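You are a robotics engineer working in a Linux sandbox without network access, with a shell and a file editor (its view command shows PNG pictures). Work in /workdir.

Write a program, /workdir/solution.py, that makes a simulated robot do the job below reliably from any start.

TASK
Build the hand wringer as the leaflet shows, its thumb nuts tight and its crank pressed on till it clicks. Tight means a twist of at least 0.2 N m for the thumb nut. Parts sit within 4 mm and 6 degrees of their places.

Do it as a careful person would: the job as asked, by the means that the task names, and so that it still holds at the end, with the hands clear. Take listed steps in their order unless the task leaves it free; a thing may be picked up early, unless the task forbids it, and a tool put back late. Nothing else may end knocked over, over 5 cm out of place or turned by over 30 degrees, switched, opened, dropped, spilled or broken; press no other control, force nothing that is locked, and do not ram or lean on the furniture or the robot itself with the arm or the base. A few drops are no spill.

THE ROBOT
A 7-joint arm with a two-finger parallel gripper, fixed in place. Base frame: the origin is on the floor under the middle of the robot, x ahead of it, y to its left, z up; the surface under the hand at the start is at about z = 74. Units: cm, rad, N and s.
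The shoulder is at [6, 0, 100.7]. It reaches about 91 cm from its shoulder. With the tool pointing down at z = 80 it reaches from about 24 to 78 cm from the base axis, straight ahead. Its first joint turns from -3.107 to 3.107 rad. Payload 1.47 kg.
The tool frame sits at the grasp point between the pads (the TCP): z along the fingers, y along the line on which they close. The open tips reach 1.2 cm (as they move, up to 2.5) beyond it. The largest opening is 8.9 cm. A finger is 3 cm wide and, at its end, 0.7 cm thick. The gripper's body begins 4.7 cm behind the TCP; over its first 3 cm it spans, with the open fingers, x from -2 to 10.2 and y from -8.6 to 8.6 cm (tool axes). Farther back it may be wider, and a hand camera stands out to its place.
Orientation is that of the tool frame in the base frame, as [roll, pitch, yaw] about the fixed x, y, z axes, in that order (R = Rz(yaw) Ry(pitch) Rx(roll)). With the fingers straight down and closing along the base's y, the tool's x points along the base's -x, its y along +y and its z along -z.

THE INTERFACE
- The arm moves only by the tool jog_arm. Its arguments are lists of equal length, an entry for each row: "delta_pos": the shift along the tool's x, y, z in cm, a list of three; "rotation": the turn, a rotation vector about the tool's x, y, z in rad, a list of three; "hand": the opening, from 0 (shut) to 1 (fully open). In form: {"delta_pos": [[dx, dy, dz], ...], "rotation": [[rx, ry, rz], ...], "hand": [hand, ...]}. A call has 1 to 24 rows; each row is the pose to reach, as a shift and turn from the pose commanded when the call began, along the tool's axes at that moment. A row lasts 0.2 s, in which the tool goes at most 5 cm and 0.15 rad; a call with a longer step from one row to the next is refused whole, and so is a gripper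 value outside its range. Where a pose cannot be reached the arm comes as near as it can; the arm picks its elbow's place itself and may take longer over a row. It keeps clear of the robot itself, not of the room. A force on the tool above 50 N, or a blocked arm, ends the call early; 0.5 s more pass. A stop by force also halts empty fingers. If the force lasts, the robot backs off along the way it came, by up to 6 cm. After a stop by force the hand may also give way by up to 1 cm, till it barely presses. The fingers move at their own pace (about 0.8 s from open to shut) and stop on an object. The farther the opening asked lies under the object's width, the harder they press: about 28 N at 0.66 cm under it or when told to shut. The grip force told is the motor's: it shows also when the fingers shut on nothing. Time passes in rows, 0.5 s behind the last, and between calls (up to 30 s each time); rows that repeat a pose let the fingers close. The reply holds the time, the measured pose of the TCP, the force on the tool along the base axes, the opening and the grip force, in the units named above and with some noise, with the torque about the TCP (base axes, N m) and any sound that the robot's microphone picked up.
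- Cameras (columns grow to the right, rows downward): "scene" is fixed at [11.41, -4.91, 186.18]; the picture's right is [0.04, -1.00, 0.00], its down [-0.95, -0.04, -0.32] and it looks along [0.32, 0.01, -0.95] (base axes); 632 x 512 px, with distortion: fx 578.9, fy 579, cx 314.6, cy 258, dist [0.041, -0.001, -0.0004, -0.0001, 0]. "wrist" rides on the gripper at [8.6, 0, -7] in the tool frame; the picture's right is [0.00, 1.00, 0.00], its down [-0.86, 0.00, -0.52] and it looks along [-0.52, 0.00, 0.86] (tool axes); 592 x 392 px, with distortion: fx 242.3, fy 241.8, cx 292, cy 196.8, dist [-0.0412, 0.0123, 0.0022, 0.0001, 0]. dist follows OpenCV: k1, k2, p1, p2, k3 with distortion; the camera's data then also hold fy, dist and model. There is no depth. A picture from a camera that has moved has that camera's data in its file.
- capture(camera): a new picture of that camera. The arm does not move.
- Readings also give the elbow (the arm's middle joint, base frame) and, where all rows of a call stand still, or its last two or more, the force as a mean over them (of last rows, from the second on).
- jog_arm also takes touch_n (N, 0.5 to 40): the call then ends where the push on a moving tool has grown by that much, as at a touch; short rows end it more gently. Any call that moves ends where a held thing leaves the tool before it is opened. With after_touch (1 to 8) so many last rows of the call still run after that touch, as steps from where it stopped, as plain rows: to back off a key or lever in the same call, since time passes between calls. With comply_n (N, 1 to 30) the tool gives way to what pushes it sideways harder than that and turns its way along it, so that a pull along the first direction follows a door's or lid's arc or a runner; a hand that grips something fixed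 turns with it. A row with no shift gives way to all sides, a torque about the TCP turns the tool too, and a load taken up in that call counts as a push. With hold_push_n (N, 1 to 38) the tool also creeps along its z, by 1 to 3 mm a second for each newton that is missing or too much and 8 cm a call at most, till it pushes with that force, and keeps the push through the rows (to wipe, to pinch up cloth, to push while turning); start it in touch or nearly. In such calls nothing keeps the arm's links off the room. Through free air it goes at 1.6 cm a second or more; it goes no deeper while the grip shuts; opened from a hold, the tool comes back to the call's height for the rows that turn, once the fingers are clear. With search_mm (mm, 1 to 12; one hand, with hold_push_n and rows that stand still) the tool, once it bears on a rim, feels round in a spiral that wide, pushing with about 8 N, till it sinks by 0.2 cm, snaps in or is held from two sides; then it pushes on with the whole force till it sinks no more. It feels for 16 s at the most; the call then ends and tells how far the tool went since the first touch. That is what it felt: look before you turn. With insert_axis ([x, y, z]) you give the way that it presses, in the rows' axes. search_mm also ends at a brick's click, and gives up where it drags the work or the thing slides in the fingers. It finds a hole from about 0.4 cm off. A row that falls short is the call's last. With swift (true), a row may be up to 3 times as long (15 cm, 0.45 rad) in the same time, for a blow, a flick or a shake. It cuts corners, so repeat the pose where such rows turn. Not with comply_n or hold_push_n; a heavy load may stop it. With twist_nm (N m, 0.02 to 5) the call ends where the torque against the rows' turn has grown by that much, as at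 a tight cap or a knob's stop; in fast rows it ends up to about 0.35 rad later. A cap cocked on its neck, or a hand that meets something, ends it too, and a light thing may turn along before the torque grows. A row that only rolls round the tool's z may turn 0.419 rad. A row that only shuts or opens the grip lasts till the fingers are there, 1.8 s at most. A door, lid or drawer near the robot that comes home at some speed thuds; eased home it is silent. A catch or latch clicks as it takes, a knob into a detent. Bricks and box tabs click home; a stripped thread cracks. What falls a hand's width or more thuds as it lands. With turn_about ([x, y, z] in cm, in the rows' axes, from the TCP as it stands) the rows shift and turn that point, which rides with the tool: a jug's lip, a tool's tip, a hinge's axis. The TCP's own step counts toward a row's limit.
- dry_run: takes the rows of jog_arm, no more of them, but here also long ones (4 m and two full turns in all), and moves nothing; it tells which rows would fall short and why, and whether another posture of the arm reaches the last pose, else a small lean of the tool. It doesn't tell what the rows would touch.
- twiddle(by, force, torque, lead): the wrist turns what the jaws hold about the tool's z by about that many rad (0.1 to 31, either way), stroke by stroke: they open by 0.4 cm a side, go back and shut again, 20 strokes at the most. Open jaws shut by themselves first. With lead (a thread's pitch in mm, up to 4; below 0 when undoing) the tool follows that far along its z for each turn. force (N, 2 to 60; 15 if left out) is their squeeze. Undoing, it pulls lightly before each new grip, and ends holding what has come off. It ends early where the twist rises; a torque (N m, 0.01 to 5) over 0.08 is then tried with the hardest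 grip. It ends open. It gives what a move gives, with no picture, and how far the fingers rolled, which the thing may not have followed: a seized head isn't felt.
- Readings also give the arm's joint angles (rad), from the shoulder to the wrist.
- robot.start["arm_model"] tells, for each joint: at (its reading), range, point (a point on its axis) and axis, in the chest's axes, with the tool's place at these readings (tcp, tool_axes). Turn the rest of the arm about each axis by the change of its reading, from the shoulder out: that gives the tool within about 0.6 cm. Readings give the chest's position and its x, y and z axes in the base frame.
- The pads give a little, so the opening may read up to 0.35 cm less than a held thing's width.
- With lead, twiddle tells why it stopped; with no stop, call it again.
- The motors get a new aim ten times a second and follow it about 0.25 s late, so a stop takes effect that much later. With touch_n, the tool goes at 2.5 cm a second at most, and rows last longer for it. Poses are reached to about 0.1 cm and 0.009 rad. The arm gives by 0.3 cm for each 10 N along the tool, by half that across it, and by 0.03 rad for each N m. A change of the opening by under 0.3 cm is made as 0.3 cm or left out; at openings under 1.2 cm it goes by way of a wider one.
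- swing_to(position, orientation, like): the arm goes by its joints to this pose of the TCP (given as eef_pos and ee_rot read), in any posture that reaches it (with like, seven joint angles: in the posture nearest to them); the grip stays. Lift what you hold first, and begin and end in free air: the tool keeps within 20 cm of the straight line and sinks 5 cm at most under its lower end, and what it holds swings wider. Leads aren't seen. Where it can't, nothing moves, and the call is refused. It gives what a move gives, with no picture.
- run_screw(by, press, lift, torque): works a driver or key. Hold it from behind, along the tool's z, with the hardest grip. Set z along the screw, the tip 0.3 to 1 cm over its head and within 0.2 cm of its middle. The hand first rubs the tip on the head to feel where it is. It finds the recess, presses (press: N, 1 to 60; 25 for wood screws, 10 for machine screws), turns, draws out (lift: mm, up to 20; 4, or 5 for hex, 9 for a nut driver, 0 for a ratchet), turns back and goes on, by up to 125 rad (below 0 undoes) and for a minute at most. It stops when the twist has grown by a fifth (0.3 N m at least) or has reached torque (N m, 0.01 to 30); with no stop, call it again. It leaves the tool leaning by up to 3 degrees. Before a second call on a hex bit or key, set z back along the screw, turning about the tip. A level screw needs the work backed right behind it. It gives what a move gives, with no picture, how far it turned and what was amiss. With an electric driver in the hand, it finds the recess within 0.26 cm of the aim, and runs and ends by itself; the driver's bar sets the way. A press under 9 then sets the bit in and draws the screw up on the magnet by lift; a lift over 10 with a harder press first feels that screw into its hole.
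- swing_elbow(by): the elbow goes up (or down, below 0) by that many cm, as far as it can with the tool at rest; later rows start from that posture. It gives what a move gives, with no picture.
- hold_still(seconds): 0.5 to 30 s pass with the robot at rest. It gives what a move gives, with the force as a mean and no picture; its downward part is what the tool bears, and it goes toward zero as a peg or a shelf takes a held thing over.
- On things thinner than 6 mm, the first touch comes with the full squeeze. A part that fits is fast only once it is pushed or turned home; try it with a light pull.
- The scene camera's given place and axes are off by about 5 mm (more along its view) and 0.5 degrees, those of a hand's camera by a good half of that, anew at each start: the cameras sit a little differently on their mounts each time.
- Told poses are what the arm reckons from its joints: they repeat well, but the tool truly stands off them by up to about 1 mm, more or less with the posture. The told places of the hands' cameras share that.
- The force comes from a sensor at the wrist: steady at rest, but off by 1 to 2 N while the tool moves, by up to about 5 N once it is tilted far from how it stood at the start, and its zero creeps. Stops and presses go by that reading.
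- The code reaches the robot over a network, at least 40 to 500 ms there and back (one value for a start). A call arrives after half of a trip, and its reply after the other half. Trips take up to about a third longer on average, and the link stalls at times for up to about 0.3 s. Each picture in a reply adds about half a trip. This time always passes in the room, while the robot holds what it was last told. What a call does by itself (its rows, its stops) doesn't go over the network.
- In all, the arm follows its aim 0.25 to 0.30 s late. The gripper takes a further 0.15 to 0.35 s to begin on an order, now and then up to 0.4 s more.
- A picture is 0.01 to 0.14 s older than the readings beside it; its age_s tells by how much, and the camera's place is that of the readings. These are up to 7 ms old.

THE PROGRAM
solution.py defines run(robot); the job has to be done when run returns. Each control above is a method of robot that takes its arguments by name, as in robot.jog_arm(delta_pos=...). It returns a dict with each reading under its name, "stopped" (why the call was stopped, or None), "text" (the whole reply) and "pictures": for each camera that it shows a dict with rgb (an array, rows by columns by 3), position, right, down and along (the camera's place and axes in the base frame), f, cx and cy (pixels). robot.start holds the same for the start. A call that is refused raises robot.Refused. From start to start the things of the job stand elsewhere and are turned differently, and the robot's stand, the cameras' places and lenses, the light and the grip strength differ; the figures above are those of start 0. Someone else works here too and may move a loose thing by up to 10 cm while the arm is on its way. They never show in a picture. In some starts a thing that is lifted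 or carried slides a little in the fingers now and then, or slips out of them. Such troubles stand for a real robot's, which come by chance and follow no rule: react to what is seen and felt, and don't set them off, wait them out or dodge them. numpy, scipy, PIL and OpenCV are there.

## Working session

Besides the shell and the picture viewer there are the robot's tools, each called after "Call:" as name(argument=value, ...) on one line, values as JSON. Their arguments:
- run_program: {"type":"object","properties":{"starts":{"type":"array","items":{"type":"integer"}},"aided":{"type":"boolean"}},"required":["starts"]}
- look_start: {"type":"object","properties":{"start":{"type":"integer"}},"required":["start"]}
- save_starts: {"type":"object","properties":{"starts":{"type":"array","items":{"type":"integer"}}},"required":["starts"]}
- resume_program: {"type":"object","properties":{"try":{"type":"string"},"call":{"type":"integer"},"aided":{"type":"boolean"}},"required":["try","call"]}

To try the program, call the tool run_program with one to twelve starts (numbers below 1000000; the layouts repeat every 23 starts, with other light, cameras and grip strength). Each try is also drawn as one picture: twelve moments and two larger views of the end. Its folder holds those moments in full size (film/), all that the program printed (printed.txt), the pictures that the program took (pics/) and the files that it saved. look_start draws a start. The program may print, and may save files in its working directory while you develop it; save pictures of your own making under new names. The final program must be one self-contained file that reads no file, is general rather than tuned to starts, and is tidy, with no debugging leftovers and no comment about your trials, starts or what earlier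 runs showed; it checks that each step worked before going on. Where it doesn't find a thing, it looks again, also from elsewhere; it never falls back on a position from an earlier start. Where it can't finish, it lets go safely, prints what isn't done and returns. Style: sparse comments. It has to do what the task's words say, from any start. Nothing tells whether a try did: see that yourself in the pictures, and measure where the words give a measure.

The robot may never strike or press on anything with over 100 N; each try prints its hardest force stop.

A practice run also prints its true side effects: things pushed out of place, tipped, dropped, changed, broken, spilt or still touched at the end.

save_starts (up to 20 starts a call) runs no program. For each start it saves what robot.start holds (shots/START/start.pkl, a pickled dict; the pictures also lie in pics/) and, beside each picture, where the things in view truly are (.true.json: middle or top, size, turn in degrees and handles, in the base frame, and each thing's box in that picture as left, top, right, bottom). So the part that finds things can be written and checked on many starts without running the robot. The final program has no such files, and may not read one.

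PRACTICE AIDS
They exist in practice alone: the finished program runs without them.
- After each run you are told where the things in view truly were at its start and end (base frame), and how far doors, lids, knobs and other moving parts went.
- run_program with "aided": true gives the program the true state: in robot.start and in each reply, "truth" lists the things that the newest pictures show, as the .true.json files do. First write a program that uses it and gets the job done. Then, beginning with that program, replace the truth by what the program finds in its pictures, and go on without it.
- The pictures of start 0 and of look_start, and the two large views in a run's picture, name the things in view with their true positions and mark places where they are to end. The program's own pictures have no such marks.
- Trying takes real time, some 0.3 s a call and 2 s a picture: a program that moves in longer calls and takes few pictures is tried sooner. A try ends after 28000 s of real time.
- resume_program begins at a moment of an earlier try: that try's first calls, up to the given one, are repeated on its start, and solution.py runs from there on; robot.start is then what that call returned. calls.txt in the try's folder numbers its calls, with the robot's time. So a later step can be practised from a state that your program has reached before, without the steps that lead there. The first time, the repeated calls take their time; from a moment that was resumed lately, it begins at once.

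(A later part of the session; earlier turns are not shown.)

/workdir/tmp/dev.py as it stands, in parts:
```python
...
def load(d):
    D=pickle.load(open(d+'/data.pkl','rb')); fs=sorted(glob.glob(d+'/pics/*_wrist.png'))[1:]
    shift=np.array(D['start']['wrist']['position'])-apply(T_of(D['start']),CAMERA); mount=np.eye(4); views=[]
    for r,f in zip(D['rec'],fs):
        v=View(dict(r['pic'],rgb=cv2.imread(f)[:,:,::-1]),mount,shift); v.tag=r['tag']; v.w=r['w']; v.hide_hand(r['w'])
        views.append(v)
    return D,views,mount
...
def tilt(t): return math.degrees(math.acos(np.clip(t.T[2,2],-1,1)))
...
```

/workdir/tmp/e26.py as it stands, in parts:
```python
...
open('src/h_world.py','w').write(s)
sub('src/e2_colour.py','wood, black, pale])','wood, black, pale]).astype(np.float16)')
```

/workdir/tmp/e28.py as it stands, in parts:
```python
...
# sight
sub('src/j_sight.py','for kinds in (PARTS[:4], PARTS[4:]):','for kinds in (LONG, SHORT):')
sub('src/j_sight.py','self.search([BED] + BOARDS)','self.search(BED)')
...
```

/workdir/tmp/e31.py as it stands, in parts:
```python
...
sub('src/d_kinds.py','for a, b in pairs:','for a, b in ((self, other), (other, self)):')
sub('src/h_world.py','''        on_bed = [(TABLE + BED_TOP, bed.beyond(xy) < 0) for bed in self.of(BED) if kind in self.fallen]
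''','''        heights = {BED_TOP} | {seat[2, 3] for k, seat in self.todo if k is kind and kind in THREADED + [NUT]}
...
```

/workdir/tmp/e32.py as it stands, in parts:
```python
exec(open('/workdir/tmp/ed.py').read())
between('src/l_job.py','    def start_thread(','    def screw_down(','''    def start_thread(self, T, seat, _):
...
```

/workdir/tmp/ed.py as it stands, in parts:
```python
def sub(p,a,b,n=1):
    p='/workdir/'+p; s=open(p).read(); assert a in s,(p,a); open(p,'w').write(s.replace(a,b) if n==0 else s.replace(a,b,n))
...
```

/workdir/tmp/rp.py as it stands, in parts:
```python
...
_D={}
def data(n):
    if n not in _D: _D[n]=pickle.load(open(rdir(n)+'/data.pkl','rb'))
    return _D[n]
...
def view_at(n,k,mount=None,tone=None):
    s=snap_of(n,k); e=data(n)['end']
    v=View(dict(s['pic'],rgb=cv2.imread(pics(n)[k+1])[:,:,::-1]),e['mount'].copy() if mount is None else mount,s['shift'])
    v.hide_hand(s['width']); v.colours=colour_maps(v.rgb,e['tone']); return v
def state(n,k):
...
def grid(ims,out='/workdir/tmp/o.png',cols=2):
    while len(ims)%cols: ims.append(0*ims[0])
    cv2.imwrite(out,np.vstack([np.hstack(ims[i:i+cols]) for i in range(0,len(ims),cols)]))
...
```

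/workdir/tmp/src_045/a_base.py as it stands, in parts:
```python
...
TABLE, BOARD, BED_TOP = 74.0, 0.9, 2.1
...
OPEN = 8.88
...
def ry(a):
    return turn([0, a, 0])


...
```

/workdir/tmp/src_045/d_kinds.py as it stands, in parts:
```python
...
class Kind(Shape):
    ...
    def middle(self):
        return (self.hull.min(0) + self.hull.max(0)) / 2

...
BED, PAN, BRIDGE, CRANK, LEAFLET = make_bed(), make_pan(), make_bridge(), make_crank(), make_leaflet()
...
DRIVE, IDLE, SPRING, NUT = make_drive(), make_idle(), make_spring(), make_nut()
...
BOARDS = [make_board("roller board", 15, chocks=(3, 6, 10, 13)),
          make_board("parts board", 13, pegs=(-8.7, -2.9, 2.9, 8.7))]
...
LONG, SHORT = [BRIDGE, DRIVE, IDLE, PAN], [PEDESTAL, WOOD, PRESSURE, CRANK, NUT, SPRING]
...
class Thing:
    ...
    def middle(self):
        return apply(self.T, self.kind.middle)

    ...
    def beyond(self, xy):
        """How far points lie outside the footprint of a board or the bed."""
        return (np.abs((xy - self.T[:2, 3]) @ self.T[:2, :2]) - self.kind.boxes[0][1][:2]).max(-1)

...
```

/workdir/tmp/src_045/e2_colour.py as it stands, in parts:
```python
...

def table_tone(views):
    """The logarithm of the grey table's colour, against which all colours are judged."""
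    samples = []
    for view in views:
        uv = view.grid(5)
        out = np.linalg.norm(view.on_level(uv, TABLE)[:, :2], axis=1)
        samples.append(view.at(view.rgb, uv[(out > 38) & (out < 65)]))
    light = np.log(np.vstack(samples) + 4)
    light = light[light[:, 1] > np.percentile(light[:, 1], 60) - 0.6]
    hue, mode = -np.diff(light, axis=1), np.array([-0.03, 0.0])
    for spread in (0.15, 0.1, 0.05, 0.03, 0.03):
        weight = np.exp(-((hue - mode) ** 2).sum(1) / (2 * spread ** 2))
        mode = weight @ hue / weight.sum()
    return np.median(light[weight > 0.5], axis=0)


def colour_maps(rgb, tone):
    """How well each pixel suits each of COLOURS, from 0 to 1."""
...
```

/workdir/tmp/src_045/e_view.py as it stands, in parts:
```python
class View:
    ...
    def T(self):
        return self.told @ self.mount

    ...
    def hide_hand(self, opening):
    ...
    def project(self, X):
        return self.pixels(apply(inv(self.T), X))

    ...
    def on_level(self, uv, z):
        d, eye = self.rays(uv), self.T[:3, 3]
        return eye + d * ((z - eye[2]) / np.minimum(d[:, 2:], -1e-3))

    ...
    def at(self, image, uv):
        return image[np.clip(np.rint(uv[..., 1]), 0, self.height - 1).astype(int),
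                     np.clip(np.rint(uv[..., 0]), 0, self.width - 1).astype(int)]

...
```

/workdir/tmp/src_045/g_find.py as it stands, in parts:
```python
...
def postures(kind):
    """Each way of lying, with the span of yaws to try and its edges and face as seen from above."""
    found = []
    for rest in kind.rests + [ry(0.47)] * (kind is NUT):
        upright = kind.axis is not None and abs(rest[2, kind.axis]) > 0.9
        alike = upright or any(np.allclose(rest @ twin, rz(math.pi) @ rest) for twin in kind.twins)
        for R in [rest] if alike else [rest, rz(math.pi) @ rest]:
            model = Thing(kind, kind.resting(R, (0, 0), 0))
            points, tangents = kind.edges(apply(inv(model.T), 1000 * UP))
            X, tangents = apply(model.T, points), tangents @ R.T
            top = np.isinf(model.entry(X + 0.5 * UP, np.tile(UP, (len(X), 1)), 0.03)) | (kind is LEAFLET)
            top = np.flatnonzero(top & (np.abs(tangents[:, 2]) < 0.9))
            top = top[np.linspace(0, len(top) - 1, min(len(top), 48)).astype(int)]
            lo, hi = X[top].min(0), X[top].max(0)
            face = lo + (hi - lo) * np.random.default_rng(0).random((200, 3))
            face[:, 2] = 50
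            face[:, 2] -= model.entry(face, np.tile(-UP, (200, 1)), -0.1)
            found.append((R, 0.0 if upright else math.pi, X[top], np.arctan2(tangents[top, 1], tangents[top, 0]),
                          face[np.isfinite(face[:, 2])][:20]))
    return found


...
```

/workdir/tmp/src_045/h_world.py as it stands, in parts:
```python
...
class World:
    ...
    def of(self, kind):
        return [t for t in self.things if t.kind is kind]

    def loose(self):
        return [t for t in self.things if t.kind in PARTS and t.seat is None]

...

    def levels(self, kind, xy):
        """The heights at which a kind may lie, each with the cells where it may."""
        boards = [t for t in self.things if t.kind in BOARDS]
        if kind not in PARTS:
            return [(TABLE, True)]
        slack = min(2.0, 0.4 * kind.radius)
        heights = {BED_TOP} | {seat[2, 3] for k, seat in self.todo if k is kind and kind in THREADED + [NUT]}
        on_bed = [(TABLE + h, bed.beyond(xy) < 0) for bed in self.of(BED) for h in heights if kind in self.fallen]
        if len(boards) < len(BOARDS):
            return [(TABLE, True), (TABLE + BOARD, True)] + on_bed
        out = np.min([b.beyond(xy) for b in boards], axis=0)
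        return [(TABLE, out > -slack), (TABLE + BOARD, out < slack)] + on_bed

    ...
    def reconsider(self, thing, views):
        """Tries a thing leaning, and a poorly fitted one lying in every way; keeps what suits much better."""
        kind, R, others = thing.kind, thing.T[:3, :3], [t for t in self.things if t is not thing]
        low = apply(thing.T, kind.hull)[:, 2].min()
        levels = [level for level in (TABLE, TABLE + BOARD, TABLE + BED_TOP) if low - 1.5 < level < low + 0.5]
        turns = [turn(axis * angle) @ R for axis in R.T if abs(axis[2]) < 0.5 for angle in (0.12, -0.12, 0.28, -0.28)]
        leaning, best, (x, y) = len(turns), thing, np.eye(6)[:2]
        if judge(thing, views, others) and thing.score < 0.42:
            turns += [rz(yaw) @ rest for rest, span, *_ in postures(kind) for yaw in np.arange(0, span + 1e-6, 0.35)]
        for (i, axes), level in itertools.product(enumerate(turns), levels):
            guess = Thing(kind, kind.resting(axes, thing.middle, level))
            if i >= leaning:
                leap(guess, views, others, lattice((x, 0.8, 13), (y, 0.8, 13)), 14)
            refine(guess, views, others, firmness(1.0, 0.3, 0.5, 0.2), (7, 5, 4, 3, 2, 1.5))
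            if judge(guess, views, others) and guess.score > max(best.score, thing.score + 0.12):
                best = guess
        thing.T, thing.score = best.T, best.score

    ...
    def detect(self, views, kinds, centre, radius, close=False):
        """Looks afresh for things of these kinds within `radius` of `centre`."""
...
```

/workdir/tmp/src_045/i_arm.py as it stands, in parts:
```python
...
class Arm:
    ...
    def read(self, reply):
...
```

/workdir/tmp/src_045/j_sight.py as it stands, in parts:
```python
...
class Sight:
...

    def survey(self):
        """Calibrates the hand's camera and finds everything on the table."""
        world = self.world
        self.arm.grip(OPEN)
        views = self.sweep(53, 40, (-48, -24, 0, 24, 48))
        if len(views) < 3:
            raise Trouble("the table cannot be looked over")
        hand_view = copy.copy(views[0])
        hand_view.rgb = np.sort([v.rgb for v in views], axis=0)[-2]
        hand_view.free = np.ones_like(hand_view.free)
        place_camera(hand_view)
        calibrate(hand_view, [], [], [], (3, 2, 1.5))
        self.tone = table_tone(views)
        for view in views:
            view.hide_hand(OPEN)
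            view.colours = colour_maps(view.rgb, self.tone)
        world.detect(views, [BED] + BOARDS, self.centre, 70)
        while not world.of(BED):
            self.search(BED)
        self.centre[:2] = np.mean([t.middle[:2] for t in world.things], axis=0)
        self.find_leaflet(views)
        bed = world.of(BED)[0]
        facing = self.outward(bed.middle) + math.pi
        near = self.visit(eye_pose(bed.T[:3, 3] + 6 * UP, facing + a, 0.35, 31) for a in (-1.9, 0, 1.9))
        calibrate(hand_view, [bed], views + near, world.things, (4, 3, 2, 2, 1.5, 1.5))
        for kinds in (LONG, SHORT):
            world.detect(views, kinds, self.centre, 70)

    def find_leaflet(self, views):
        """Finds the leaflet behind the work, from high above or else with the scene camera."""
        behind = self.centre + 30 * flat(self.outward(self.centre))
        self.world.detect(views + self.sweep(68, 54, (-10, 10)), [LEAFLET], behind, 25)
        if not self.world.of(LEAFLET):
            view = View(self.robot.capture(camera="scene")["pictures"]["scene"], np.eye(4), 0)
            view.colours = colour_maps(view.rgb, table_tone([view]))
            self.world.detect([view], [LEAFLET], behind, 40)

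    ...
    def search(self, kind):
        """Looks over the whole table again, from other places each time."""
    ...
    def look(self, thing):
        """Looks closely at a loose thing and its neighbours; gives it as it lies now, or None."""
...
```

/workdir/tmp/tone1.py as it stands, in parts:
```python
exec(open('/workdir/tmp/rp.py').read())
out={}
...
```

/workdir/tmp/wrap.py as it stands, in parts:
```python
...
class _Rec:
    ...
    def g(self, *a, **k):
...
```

```bash
cd /workdir && export OMP_NUM_THREADS=1 OPENBLAS_NUM_THREADS=1 && f=runs/047_start920008/log.txt; n=$(grep -n "STEP thumb" $f | tail -1 | cut -d: -f1); sed -n "$n,\$p" $f | grep -v "^ *\.[0-9]" | grep -v "track_bed\|find_bed" | awk '/snap #/{printf "%s ",$2; next} {print}' | cut -c1-150 | head -90
```

```text
STEP thumb nut [11.5 -3.  16.2] call 585
 look at thumb nut [35.78 -9.84 75.29] yaw -97.1 tilt 90.0 s0.52 
#151 #152  look thumb nut [35.84 -9.9  75.31] yaw 83.9 tilt 90.0 s0.56  cpu2
 plan NONE cpu0
 plan NONE cpu2
 plan 0.7+9.0 w2.6/4.0/4.0 l-0/0 p[-0.4  0.   1. ] drop 0.0 cpu1
 > pick
#153   confirm True seen True s0.56 d[-0.02  0.01 -0.01] a[ 0.1  -0.01  0.1 ]  cpu0
#154   memorise d[ 0.02 -0.    0.02] a[-0.   -0.67 -0.01]  cpu0
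 > set_down
#155   check_load True s0.91 d[-0.01  0.    0.01] a[ 0.   -0.16 -0.02]  cpu0
 look at thumb nut [ 42.01 -32.05  76.17] yaw -49.4 tilt 89.8 s0.91 
#156 #157  look thumb nut [ 42.01 -32.03  76.17] yaw -52.7 tilt 89.7 s0.58  cpu2
 plan NONE cpu0
 plan 2.6+1.4 w2.6/4.0/4.0 l-45/45 p[0.  0.  0.7] drop 0.8 cpu3
 > pick
#158   confirm True seen True s0.57 d[-0.    0.    0.02] a[0.19 0.2  0.58]  cpu0
#159   memorise d[0.01 0.   0.01] a[ 0.03 -0.94 -0.03]  cpu0
 > set_down
#160   check_load True s0.69 d[ 0.    0.01 -0.01] a[-0.02 -0.31  0.02]  cpu0
 look at thumb nut [ 42.01 -24.01  76.43] yaw -33.8 tilt 0.3 s0.69 
#161 #162  look thumb nut [ 42.04 -24.04  75.72] yaw -0.0 tilt 0.0 s0.65  cpu2
 plan 0.7+0.1 w2.6/4.0/4.0 l0/0 p[0.  0.  0.5] drop 0.0 cpu1
 > pick
#163   confirm True seen True s0.65 d[ 0.02  0.01 -0.02] a[ 0.   -0.29  0.  ]  cpu0
#164   memorise d[-0.02  0.   -0.02] a[0.01 0.13 0.  ]  cpu0
 > mount
 !! mount Lost the thumb nut slipped out of the fingers
 > look_around thumb nut
#165 #166 #167  look_around [('thum', [41.2, -23.9, 76.0], np.float64(0.47))] cpu2
 look at thumb nut [ 41.24 -23.86  75.98] yaw 91.7 tilt 153.1 s0.47 
#168 #169  look thumb nut [ 41.23 -23.7   75.66] yaw 0.0 tilt 0.0 s0.45  cpu2
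 plan 0.7+0.1 w2.6/4.0/4.0 l0/0 p[0.  0.  0.5] drop 0.0 cpu1
 > pick
#170   confirm True seen True s0.40 d[-0.01  0.01  0.  ] a[-0.06 -0.01  0.  ]  cpu0
#171   memorise d[0.01 0.   0.01] a[0.01 0.03 0.  ]  cpu0
 > mount
#172   check_load True s0.89 d[ 0.    0.   -0.01] a[ 0.01 -0.01 -0.  ]  cpu0
#173 #174 #175   check_load True s0.87 d[-0. -0.  0.] a[ 0.01 -0.13 -0.  ]  cpu0
  > to [36.3   7.12 93.33]
  start_thread False left [ 0.03 -0.07  1.34] cpu0
#176   check_load True s0.76 d[ 0.   -0.   -0.02] a[-0.01 -0.2  -0.  ]  cpu0
#177 #178 #179   check_load True s0.80 d[ 0. -0.  0.] a[ 0.01  0.1  -0.  ]  cpu0
  > to [36.28  7.1  93.31]
  start_thread False left [-0.02 -0.01  1.41] cpu0
#180   check_load True s0.78 d[-0.01 -0.   -0.01] a[-0.01 -0.51 -0.  ]  cpu0
#181 #182 #183   check_load True s0.85 d[-0.   -0.    0.02] a[0.01 0.49 0.  ]  cpu0
  > to [36.16  7.04 93.33]
  start_thread False left [-0.04 -0.03  1.35] cpu0
#184   check_load True s0.79 d[ 0.02 -0.   -0.05] a[-0.01 -0.49 -0.  ]  cpu0
#185 #186 #187   check_load True s0.86 d[-0.02 -0.    0.04] a[0.01 0.66 0.  ]  cpu0
  > to [36.38  7.15 93.31]
  start_thread False left [-0.04 -0.04  1.36] cpu0
#188   check_load True s0.77 d[ 0.   -0.01 -0.03] a[-0.04 -0.64 -0.  ]  cpu0
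#189 #190 #191   check_load True s0.84 d[ 0.01 -0.    0.03] a[0.01 0.76 0.  ]  cpu0
  > to [36.32  6.97 93.31]
  start_thread False left [0.   0.03 1.37] cpu0
#192   check_load True s0.72 d[ 0.   -0.   -0.04] a[-0.03 -0.97  0.  ]  cpu0
#193 #194 #195   check_load True s0.79 d[-0.01  0.    0.04] a[ 0.01  0.68 -0.  ]  cpu0
  > to [36.23  7.19 93.3 ]
  start_thread False left [-0.06 -0.02  1.41] cpu0
 !! mount Trouble the thumb nut does not go on
 > lay_aside
  > set_down
#196    check_load True s0.78 d[ 0.   -0.    0.02] a[0.01 0.53 0.  ]  cpu0
 look at thumb nut [56.03 -6.01 74.75] yaw -6.6 tilt 0.1 s0.78 
#197 #198  look thumb nut [56.12 -6.02 75.15] yaw 159.5 tilt 46.7 s0.63  cpu4
 plan NONE cpu0
 plan 0.9+1.2 w2.6/4.0/4.0 l-2/45 p[1.  0.1 1.4] drop 0.4 cpu2
 > pick
#199   confirm True seen True s0.58 d[-0.01  0.   -0.05] a[ 0.42 -0.34  0.52]  cpu0
#200   memorise d[0.01 0.   0.01] a[ 0.01 -0.2  -0.01]  cpu0
 > set_down
#201   check_load True s0.78 d[ 0.01 -0.01 -0.  ] a[ 0.02  0.33 -0.02]  cpu0
 look at thumb nut [ 42.05 -17.97  76.05] yaw 153.5 tilt 0.3 s0.78 
#202 #203  look thumb nut [ 41.93 -17.92  75.68] yaw -0.0 tilt 0.0 s0.67  cpu2
 plan 0.6+0.1 w2.6/4.0/4.0 l0/0 p[0.  0.  0.5] drop 0.0 cpu1
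 > pick
#204   confirm True seen True s0.64 d[ 0.01 -0.02  0.02] a[-0.1  -0.25 -0.  ]  cpu0
#205   memorise d[0.03 0.   0.01] a[ 0.01  0.23 -0.  ]  cpu0
 > mount
#206   check_load True s0.86 d[ 0.02 -0.   -0.03] a[ 0.   -0.03 -0.  ]  cpu0
#207 #208 #209   check_load True s0.85 d[0. 0. 0.] a[-0.    0.07  0.  ]  cpu0
  > to [36.24  7.11 93.26]
  start_thread True left [0.04 0.11 0.87] cpu0
  tighten (True, 36.528999999999996) left [0.01 0.09 0.  ] cpu0
#210   check_seat True seen True s0.64 d[ 0.05 -0.03  0.14] a[-1.7 -0.2 -0. ]  cpu0
step done cpu36
> check_nuts
#211  tighten (True, 39.485) left [ 0.04 -0.01 -0.01] cpu0
```

```bash
cd /workdir && export OMP_NUM_THREADS=1 OPENBLAS_NUM_THREADS=1 && grep -n "NUT" src/d_kinds.py | head; sed -n '/^NUT = /,/^[A-Z]* = /p' src/d_kinds.py | head -20; cat > tmp/q1.py <<'E'
exec(open('/workdir/tmp/rp.py').read())
n=920008; ims=[]
for k,kk in ((161,163),(162,163),(168,170),(169,170),(170,171),(171,171),(172,172),(206,206)):
    j=state(n,kk); v=view_at(n,k)
    t=j.arm.load or min((t for t in j.world.loose() if t.kind is NUT),key=lambda t:np.linalg.norm(t.middle[:2]-(41.5,-24)))
    im=cv2.resize(v.rgb[:,:,::-1].astype(np.uint8),None,fx=4,fy=4,interpolation=cv2.INTER_CUBIC)
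    c=v.project(t.middle)*4
    im=cv2.getRectSubPix(im,(300,300),tuple(map(float,c))); cv2.putText(im,'#%d'%k,(4,14),0,.5,(0,255,255),1); ims.append(im)
grid(ims,cols=4)
E
python3 tmp/q1.py
```

```text
223:DRIVE, IDLE, SPRING, NUT = make_drive(), make_idle(), make_spring(), make_nut()
228:LONG, SHORT = [BRIDGE, DRIVE, IDLE, PAN], [PEDESTAL, WOOD, PRESSURE, CRANK, NUT, SPRING]
242:    (NUT, [(x, y, 16.2) for x, y in RODS]),
```

View /workdir/tmp/o.png

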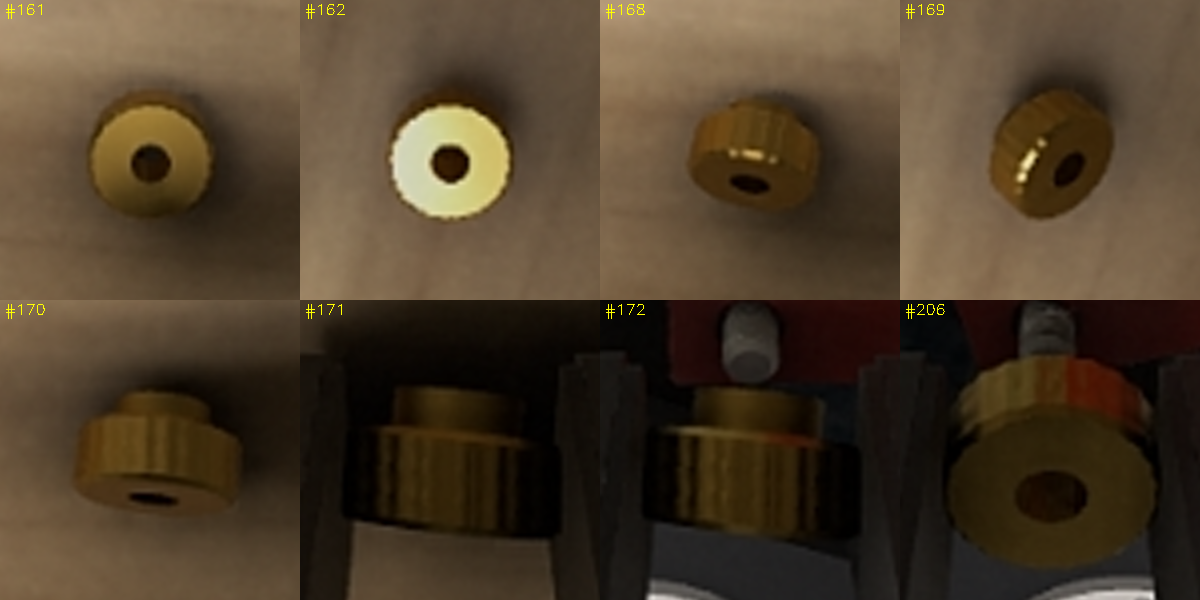

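```bash
cd /workdir && sed -n '/^def make_nut/,/^def /p' src/d_kinds.py; sed -n '/^class Kind/,/^class Thing/p' src/d_kinds.py | head -90; grep -h "^ look thumb nut" runs/04[0-7]*/log.txt | awk '{for(i=1;i<=NF;i++) if($i=="tilt"){t=$(i+1); s=$(i+2); break}; printf "%d %s\n", int(t/10+0.5)*10, substr(s,2)}' | sort -n | awk '{a[$1]=a[$1]" "$2} END{for(k in a){n=split(a[k],b," "); print k": n="n, "min",b[1],b[2],b[3],b[4],b[5], "p10",b[int(n*.1)+1],"med",b[int(n/2)+1]}}' | sort -n
```

```text
def make_nut():
    k = Kind("thumb nut", 4, "brass", 0.2, axis=2)
    k.rod((0, 0, 0), 2, 0.43, 1.54, 1.28)
    k.rod((0, 0, 0), 2, 0, 0.43, 0.84, rings=(0,))
    for z in (0, 1.54):
        k.ring((0, 0, z), 2, 0.38, n=12)
    k.rests += [ry(math.pi / 2), ry(math.pi)]
    k.grips = [Grip(None, 2.6, [(0, 0, 1.0)], (0.0, -0.5, 0.5, -1.0, 1.0), (0.0, 0.45))]
    k.twins, k.lookalike = [np.eye(3)], pose((0, 0, 1.54), ry(math.pi))
    return k


def make_crank():
class Kind(Shape):
    """A kind of part: its shape, colours, ways of lying, like turns and places to grip."""

    def __init__(self, name, count, colours, step, axis=None):
        super().__init__(step)
        self.name, self.count, self.colours, self.axis = name, count, colours.split(), axis
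        self.rests, self.twins, self.grips = [np.eye(3)], [np.eye(3), rz(math.pi)], []
        self.lookalike, self.marks, self.berth = None, None, 0.0

    def hull(self):
        points = [np.array(list(itertools.product(*zip(lo, hi)))) for lo, hi in self.boxes]
        rims = Shape()
        for centre, axis, lo, hi, radius in self.rounds:
            for t in (lo, hi):
                rims.ring(centre + np.eye(3)[axis] * t, axis, radius, start=-math.pi / 16, n=16)
        return np.vstack(points + [rims.points])

    def middle(self):
        return (self.hull.min(0) + self.hull.max(0)) / 2

    def radius(self):
        return np.linalg.norm(self.hull - self.middle, axis=1).max()

    def skin(self):
        return np.vstack([self.hull, self.edges(np.array([70.0, 80.0, 90.0]))[0][::3]])

    def marrow(self):
        X = self.middle + np.ptp(self.hull, axis=0) * (np.random.default_rng(0).random((1500, 3)) - 0.5)
        return X[self.distance(X) < -0.18][:120]

    def resting(self, R, xy, level):
        """The pose with axes R whose middle is over xy and whose lowest point is at `level`."""
        return pose([*(np.asarray(xy[:2]) - (R @ self.middle)[:2]), level - (self.hull @ R[2]).min()], R)


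def make_bed():
    k = Kind("bed", 1, "green", 0.6)
    k.box((-14.5, -6.5, 0), (14.5, 6.5, 2.0))
    k.outline(rectangle(14.43, 6.45), 2.0)
    k.outline(rectangle(9.37, 3.17), 2.36)
    k.outline(rectangle(9.11, 2.91), 2.36)
    for x, y in rectangle(ROD_X, ROD_Y):
        k.rod((x, y, 0), 2, 2.0, ROD_TOP, 0.4, rings=(1,))
    return k


def make_pan():
    k = Kind("drip pan", 1, "pale", 0.5)
    k.box((-8.98, -2.82, 0), (8.98, 2.82, 1.52))
    k.outline(rectangle(8.98, 2.79), 0)
    k.outline(rectangle(8.98, 2.79), 1.52)
    k.outline(rectangle(8.7, 2.58), 1.52)
    k.grips = [Grip(1, 5.6, [(0, 0, 0.7)], (0.0, 1.5))]
    return k


def make_block(name, colour, height, grooves):
    k = Kind(name, 2, colour, 0.3)
    k.box((-1.08, -4.15, 0), (1.08, 4.15, height))
    k.prism(rectangle(1.08, 4.17), 0, height)
    for z, side in itertools.product((0, height), (-1, 1)):
        k.ring((0, side * ROD_Y, z), 2, 0.44, n=12)
        if z in grooves:
            k.line((-1.08, side * 0.56, z), (1.08, side * 0.56, z))
    for z, x in itertools.product(grooves, (-1.08, 1.08)):
        k.ring((x, 0, z), 0, 0.56, math.pi * (z > 0), math.pi, n=6)
    k.rests += [ry(math.pi / 2), rx(math.pi / 2)]
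    depths = sorted({round(z, 1) for z in (height - 0.7, height - 1.3, height / 2, 0.7)})
    k.grips = [Grip(0, 2.2, [(0, y, z) for y in (0, -1.3, 1.3, -2.6, 2.6) for z in depths]),
               Grip(1, 8.25, [(0, 0, z) for z in depths], (0.0, -0.7, 0.7), (0.0, 0.6), cost=1.0)]
    return k


def make_pedestal():
    k = make_block("pedestal block", "green", 4.93, [4.93])
    k.rests.append(ry(math.pi))
    k.lookalike, k.marks = pose((0, 0, 4.93), ry(math.pi)), Kind("notch", 1, "green", 0.3)
    for x in (-1.08, 1.08):
        k.marks.ring((x, 0, 4.93), 0, 0.56, math.pi + 0.35, math.pi - 0.7, n=12)
    k.marks.boxes = k.boxes
    return k


def make_wood():
    k = make_block("wooden block", "brown", 4.03, [0, 4.03])
0: n=156 min 0.45 0.50 0.53 0.54 0.55 p10 0.58 med 0.64
10: n=5 min 0.65 0.66 0.67 0.71 0.71 p10 0.65 med 0.67
20: n=2 min 0.57 0.65    p10 0.57 med 0.65
40: n=1 min 0.67     p10 0.67 med 0.67
50: n=2 min 0.61 0.63    p10 0.61 med 0.63
80: n=1 min 0.45     p10 0.45 med 0.45
90: n=4 min 0.47 0.51 0.56 0.58  p10 0.47 med 0.56
180: n=5 min 0.44 0.51 0.52 0.52 0.61 p10 0.44 med 0.52
```

```bash
cd /workdir && export OMP_NUM_THREADS=1 OPENBLAS_NUM_THREADS=1 && cp -r src tmp/src_047 && cat > tmp/e33.py <<'E'
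exec(open('/workdir/tmp/ed.py').read())
sub('src/e2_colour.py','''def table_tone(views):
    """The logarithm of the grey table's colour, against which all colours are judged."""
    samples = []
    for view in views:
        uv = view.grid(5)
        out = np.linalg.norm(view.on_level(uv, TABLE)[:, :2], axis=1)
        samples.append(view.at(view.rgb, uv[(out > 38) & (out < 65)]))
''','''def table_tone(views, bare):
    """The logarithm of the grey table's colour, against which all colours are judged; `bare` tells where it shows."""
    samples = []
    for view in views:
        uv = view.grid(4)
        samples.append(view.at(view.rgb, uv[bare(view.on_level(uv, TABLE)[:, :2])]))
''')
sub('src/h_world.py','''    def levels(self, kind, xy):''','''    def beside(self, xy):
        """Which points lie on the strip of table round the bed and the boards."""
        out = np.min([t.beyond(xy) for t in self.things if t.kind in [BED] + BOARDS], axis=0)
        return (out > 1) & (out < 6)

    def levels(self, kind, xy):''')
sub('src/j_sight.py','''        self.tone = table_tone(views)
        for view in views:
            view.hide_hand(OPEN)
            view.colours = colour_maps(view.rgb, self.tone)
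        world.detect(views, [BED] + BOARDS, self.centre, 70)
        while not world.of(BED):
            self.search(BED)
''','''        for view in views:
            view.hide_hand(OPEN)
        self.balance(views, lambda xy: np.linalg.norm(xy - self.centre[:2], axis=1) < 25)
        world.detect(views, [BED] + BOARDS, self.centre, 70)
        while not world.of(BED):
            self.search(BED)
        self.balance(views, world.beside)
''')
sub('src/j_sight.py','''    def survey(self):''','''    def balance(self, views, bare):
        self.tone = table_tone(views, bare)
        for view in views:
            view.colours = colour_maps(view.rgb, self.tone)

    def survey(self):''')
sub('src/j_sight.py','table_tone([view]))','table_tone([view], self.world.beside))')
sub('src/g_find.py','kind.rests + [ry(0.47)] * (kind is NUT)','kind.rests + [ry(0.47), ry(0.77)] * (kind is NUT)')
sub('src/h_world.py','thing.score < 0.42:','thing.score < (0.55 if kind is NUT else 0.42):')
E
python3 tmp/e33.py; cat > tmp/tone2.py <<'E'
exec(open('/workdir/tmp/rp.py').read())
old=pickle.load(open('/workdir/tmp/tones.pkl','rb')); R=[]
f3=lambda d:np.array([d.mean(),d[0]-d[1],d[1]-d[2]])
for n,(ring,was) in old.items():
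    D=data(n); ks=[s['n'] for s in D['snaps'] if s['tone'] is None]
    views=[view_at(n,k) for k in ks]
    s=[s for s in D['snaps'] if len(s['things'])>8][0]; j=state(n,s['n']); c=j.sight.centre
    row=[f3(table_tone(views,lambda xy:np.linalg.norm(xy-c[:2],axis=1)<r)-ring) for r in (20,25,32)]
    row+=[f3(table_tone(views,j.world.beside)-ring),f3(was-ring)]
    R.append(row)
    if n.startswith('047'): print(n,c[:2],j.world.of(BED)[0].middle[:2],*row)
    _D.clear()
R=np.array(R); np.set_printoptions(precision=3)
for i,name in enumerate(['r20','r25','r32','beside','old']): print(name,'min',R[:,i].min(0),'max',R[:,i].max(0),'med',np.median(R[:,i],0))
E
python3 tmp/tone2.py
```

```text
047_start460004 [38.39 38.46] [26.86 44.3 ] [ 0.04  0.   -0.  ] [ 0.03  0.   -0.01] [ 0.03  0.   -0.  ] [ 0.01  0.01 -0.01] [-0.02  0.   -0.  ]
047_start460011 [45.22 10.  ] [41.68  7.17] [ 0.08 -0.   -0.  ] [ 0.08 -0.   -0.  ] [ 0.08 -0.01 -0.  ] [ 0.01 -0.   -0.  ] [ 0.03 -0.    0.  ]
047_start920000 [43.32 -5.15] [47.41 -1.34] [ 0.01 -0.   -0.  ] [ 0.04 -0.   -0.  ] [ 0.04 -0.   -0.  ] [ 0.01 -0.   -0.  ] [ 0.05  0.01 -0.  ]
047_start920001 [39.58 42.71] [29.59 38.83] [ 0.1 -0.   0. ] [0.09 0.   0.  ] [ 0.08 -0.    0.  ] [ 0.02 -0.01  0.  ] [0.04 0.   0.  ]
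047_start920002 [37.77 35.98] [38.93 41.17] [ 0.04  0.   -0.  ] [ 0.05  0.   -0.  ] [ 0.04  0.   -0.01] [ 0.02  0.   -0.  ] [-0.02  0.    0.  ]
047_start920003 [46.06  8.65] [48.2   8.24] [ 0.02  0.   -0.01] [ 0.03  0.   -0.  ] [ 0.02  0.   -0.01] [ 0.01  0.   -0.  ] [ 0.01  0.   -0.01]
047_start920005 [51.45 31.35] [36.48 33.17] [ 0.08  0.01 -0.  ] [ 0.08 -0.   -0.  ] [ 0.07  0.   -0.  ] [ 0.02  0.   -0.  ] [ 0.03  0.   -0.  ]
047_start920006 [42.82 36.47] [43.19 36.57] [ 0.06 -0.   -0.  ] [ 0.05 -0.   -0.  ] [ 0.05 -0.   -0.  ] [ 0.01 -0.   -0.  ] [ 0.02  0.   -0.01]
047_start920007 [48.28 48.57] [34.11 45.94] [ 0.05  0.   -0.  ] [ 0.04  0.   -0.  ] [ 0.03  0.   -0.  ] [ 0.    0.01 -0.01] [-0.65  0.04  0.05]
047_start920008 [51.    0.76] [48.02  8.8 ] [ 0.06  0.   -0.01] [ 0.05  0.   -0.  ] [ 0.03  0.   -0.01] [ 0.01  0.   -0.01] [ 0.01  0.01 -0.01]
047_start920009 [49.76 -0.88] [49.07 11.94] [-0.02 -0.    0.  ] [-0.    0.01 -0.01] [-0.    0.01 -0.01] [0. 0. 0.] [-0.05  0.01  0.  ]
047_start920010 [41.67 36.54] [29.04 31.94] [ 0.1 -0.   0. ] [ 0.1 -0.   0. ] [ 0.1 -0.   0. ] [ 0.02 -0.01  0.01] [ 0.09 -0.    0.  ]
r20 min [-0.021 -0.012 -0.012] max [0.143 0.008 0.005] med [ 0.052 -0.    -0.002]
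r25 min [-0.002 -0.009 -0.012] max [0.133 0.008 0.008] med [ 0.048 -0.001 -0.002]
r32 min [-0.002 -0.008 -0.01 ] max [0.114 0.007 0.006] med [ 0.041 -0.    -0.002]
beside min [ 0.    -0.007 -0.009] max [0.034 0.007 0.006] med [ 0.013  0.    -0.001]
old min [-0.648 -0.007 -0.014] max [0.106 0.037 0.049] med [ 0.014  0.    -0.001]
```

```bash
cd /workdir && export OMP_NUM_THREADS=1 OPENBLAS_NUM_THREADS=1 && cat > tmp/q1.py <<'E'
exec(open('/workdir/tmp/rp.py').read())
def d(t): return '%s %s tilt %.0f s%.2f'%(t.kind.name,t.middle,tilt(t),t.score)
n=920007
j=state(n,9); w,g=j.world,j.sight
views=[view_at(n,k) for k in range(1,6)]
w.things=[]; g.balance(views,lambda xy:np.linalg.norm(xy-g.centre[:2],axis=1)<25)
w.detect(views,[BED]+BOARDS,g.centre,70); g.balance(views,w.beside); print(g.tone)
for kinds in (LONG,SHORT): w.detect(views,kinds,g.centre,70)
for t in w.things: print(d(t))
n=920008
j=state(n,169); w,g=j.world,j.sight; views=[view_at(n,k) for k in (168,169)]
g.close_views=lambda t:views
t=[t for t in w.loose() if t.kind is NUT][0]; print(d(t)); t0=time.time(); print(d(g.look(t)),time.time()-t0)
E
python3 tmp/q1.py
```

```text
[5.06 5.08 5.07]
bed [34.11 45.92 82.5 ] tilt 0 s0.68
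parts board [63.01 27.6  74.86] tilt 0 s0.53
roller board [16.68 73.92 74.31] tilt 0 s0.59
drive roller [24.94 65.74 76.91] tilt 0 s0.67
bridge [ 9.6  80.93 76.17] tilt 0 s0.77
drip pan [15.26 75.24 75.65] tilt 0 s0.57
idle roller [19.89 70.54 76.92] tilt 0 s0.51
pedestal block [48.68 22.04 77.37] tilt 0 s0.66
pedestal block [57.45 13.27 77.37] tilt 0 s0.68
wooden block [52.57 25.92 76.94] tilt 0 s0.67
wooden block [61.34 17.15 76.92] tilt 0 s0.67
pressure block [65.22 21.05 76.64] tilt 0 s0.66
crank [72.41 36.66 75.97] tilt 90 s0.63
pressure block [69.1  10.78 75.79] tilt 0 s0.45
thumb nut [42.67 27.71 74.78] tilt 0 s0.58
thumb nut [66.22 35.36 75.65] tilt 0 s0.66
thumb nut [70.29 31.24 75.67] tilt 0 s0.71
spring [62.48 31.59 76.02] tilt 0 s0.56
spring [77.95 27.13 76.04] tilt 0 s0.64
spring [54.25 10.48 75.1 ] tilt 0 s0.47
spring [65.85 25.65 76.  ] tilt 0 s0.49
spring [40.17 18.49 74.72] tilt 90 s0.27
spring [42.44 16.11 74.72] tilt 90 s0.28
thumb nut [ 41.24 -23.86  75.98] tilt 153 s0.47
thumb nut [ 41.38 -23.79  76.05] tilt 44 s0.64 1.7771391868591309
```

```bash
cd /workdir && cat > tmp/q2.py <<'E'
import glob,re,collections,numpy as np
S=collections.defaultdict(list); V=collections.defaultdict(list); C=collections.defaultdict(list); miss=collections.Counter(); N=0
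want={'pedestal block':2,'wooden block':2,'pressure block':2,'drive roller':1,'idle roller':1,'drip pan':1,'bridge':1,'crank':1,'thumb nut':4,'spring':4,'bed':1,'parts board':1,'roller board':1,'leaflet':1}
for f in sorted(glob.glob('/workdir/runs/0[34]*/log.txt')):
    r=f.split('/')[3]; T=open(f).read()
    if int(r[:3])<33: continue
    for m in re.finditer(r'^ +look (?!at|None)([a-z ]+) \[.*tilt (\S+) s(\S+)',T,re.M): S[m[1]].append((float(m[3]),r))
    got=collections.Counter()
    for m in re.finditer(r'^   ([a-z][a-z ]+) \[.*tilt (\S+) s(\S+)',T.split('STEP')[0],re.M): V[m[1]].append((float(m[3]),r)); got[m[1]]+=1
    if got:
        N+=1
        for k,c in want.items(): miss[k]+=got[k]<c
    for blk in T.split('\nSTEP ')[1:]:
        k=blk.split(' [')[0]
        for m in re.finditer(r'confirm True seen True s(\S+)',blk): C[k].append((float(m[1]),r))
print(N,dict(miss))
for name,X in (('look',S),('confirm',C),('survey',V)):
    print(name)
    for k,v in X.items():
        v.sort(); print('  %-15s n=%d med %.2f'%(k,len(v),v[len(v)//2][0]),['%.2f %s'%(a,b.replace('start','')) for a,b in v[:4]])
E
python3 tmp/q2.py
```

```text
76 {'pedestal block': 0, 'wooden block': 1, 'pressure block': 0, 'drive roller': 0, 'idle roller': 0, 'drip pan': 0, 'bridge': 0, 'crank': 0, 'thumb nut': 4, 'spring': 0, 'bed': 0, 'parts board': 0, 'roller board': 0, 'leaflet': 0}
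look
  drip pan        n=145 med 0.72 ['0.60 047_920009', '0.61 044_378', '0.62 035_350', '0.62 043_101222']
  pedestal block  n=139 med 0.69 ['0.60 044_369', '0.60 044_370', '0.61 044_375', '0.61 044_378']
  drive roller    n=66 med 0.62 ['0.44 044_378', '0.55 044_379', '0.56 043_101222', '0.56 044_371']
  wooden block    n=142 med 0.73 ['0.52 047_920007', '0.59 044_375', '0.59 044_377', '0.60 033_340']
  idle roller     n=61 med 0.56 ['0.43 045_920012', '0.45 044_375', '0.47 033_334', '0.49 043_101222']
  pressure block  n=139 med 0.66 ['0.30 044_376', '0.54 045_920015', '0.57 044_377', '0.59 035_350']
  spring          n=268 med 0.52 ['0.34 044_377', '0.36 044_376', '0.37 044_371', '0.39 044_376']
  bridge          n=62 med 0.72 ['0.60 044_378', '0.62 044_378', '0.64 043_101222', '0.64 044_371']
  thumb nut       n=304 med 0.64 ['0.35 033_343', '0.38 033_329', '0.44 044_378', '0.45 044_378']
  crank           n=84 med 0.53 ['0.46 044_377', '0.46 044_378', '0.49 033_342', '0.49 035_350']
confirm
  drip pan        n=68 med 0.70 ['0.58 044_378', '0.60 035_350', '0.62 043_101222', '0.62 044_370']
  pedestal block  n=133 med 0.71 ['0.59 044_376', '0.60 047_460011', '0.62 047_920006', '0.63 035_350']
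  drive roller    n=65 med 0.61 ['0.41 044_378', '0.51 044_378', '0.54 044_379', '0.56 044_370']
  wooden block    n=134 med 0.73 ['0.57 044_370', '0.59 044_377', '0.59 047_920007', '0.63 033_340']
  idle roller     n=61 med 0.57 ['0.38 044_375', '0.44 045_920012', '0.47 043_101222', '0.48 033_334']
  pressure block  n=136 med 0.67 ['0.29 044_376', '0.44 045_920015', '0.61 043_78217', '0.61 044_375']
  spring          n=255 med 0.53 ['0.34 047_920008', '0.36 033_343', '0.36 044_378', '0.37 043_96621']
  bridge          n=60 med 0.72 ['0.63 044_378', '0.64 043_101222', '0.64 044_371', '0.65 035_350']
  thumb nut       n=290 med 0.63 ['0.38 044_378', '0.39 033_343', '0.40 047_920008', '0.44 043_96621']
  crank           n=84 med 0.55 ['0.46 044_377', '0.48 035_350', '0.48 044_378', '0.49 044_371']
survey
  leaflet         n=76 med 0.70 ['0.46 041_255511', '0.49 033_339', '0.57 044_370', '0.58 035_351']
  bed             n=76 med 0.65 ['0.43 044_370', '0.49 045_920012', '0.50 041_255511', '0.52 045_920014']
  parts board     n=76 med 0.50 ['0.37 041_255511', '0.38 045_920012', '0.39 033_334', '0.39 034_334']
  roller board    n=76 med 0.50 ['0.30 035_355', '0.35 044_370', '0.38 044_376', '0.39 033_334']
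  bridge          n=76 med 0.79 ['0.61 045_920015', '0.69 041_255511', '0.69 046_378', '0.70 044_370']
  drip pan        n=76 med 0.64 ['0.47 041_255511', '0.53 035_350', '0.53 045_920015', '0.54 041_700012']
  drive roller    n=76 med 0.66 ['0.56 045_920015', '0.57 043_101222', '0.57 044_371', '0.57 044_376']
  idle roller     n=76 med 0.54 ['0.43 041_255511', '0.45 047_920003', '0.46 041_23004', '0.47 033_329']
  pressure block  n=152 med 0.68 ['0.39 041_700012', '0.40 041_700006', '0.41 044_369', '0.42 041_255511']
  pedestal block  n=152 med 0.70 ['0.56 041_255511', '0.56 044_370', '0.56 047_920007', '0.57 043_101222']
  wooden block    n=150 med 0.70 ['0.36 035_350', '0.37 044_373', '0.38 034_334', '0.38 047_920005']
  crank           n=76 med 0.62 ['0.54 035_350', '0.54 044_378', '0.54 046_378', '0.56 041_255511']
  thumb nut       n=304 med 0.69 ['0.26 035_348', '0.26 044_376', '0.26 044_377', '0.27 044_375']
  spring          n=368 med 0.53 ['0.25 033_329', '0.25 033_340', '0.25 041_23004', '0.25 041_255511']
```

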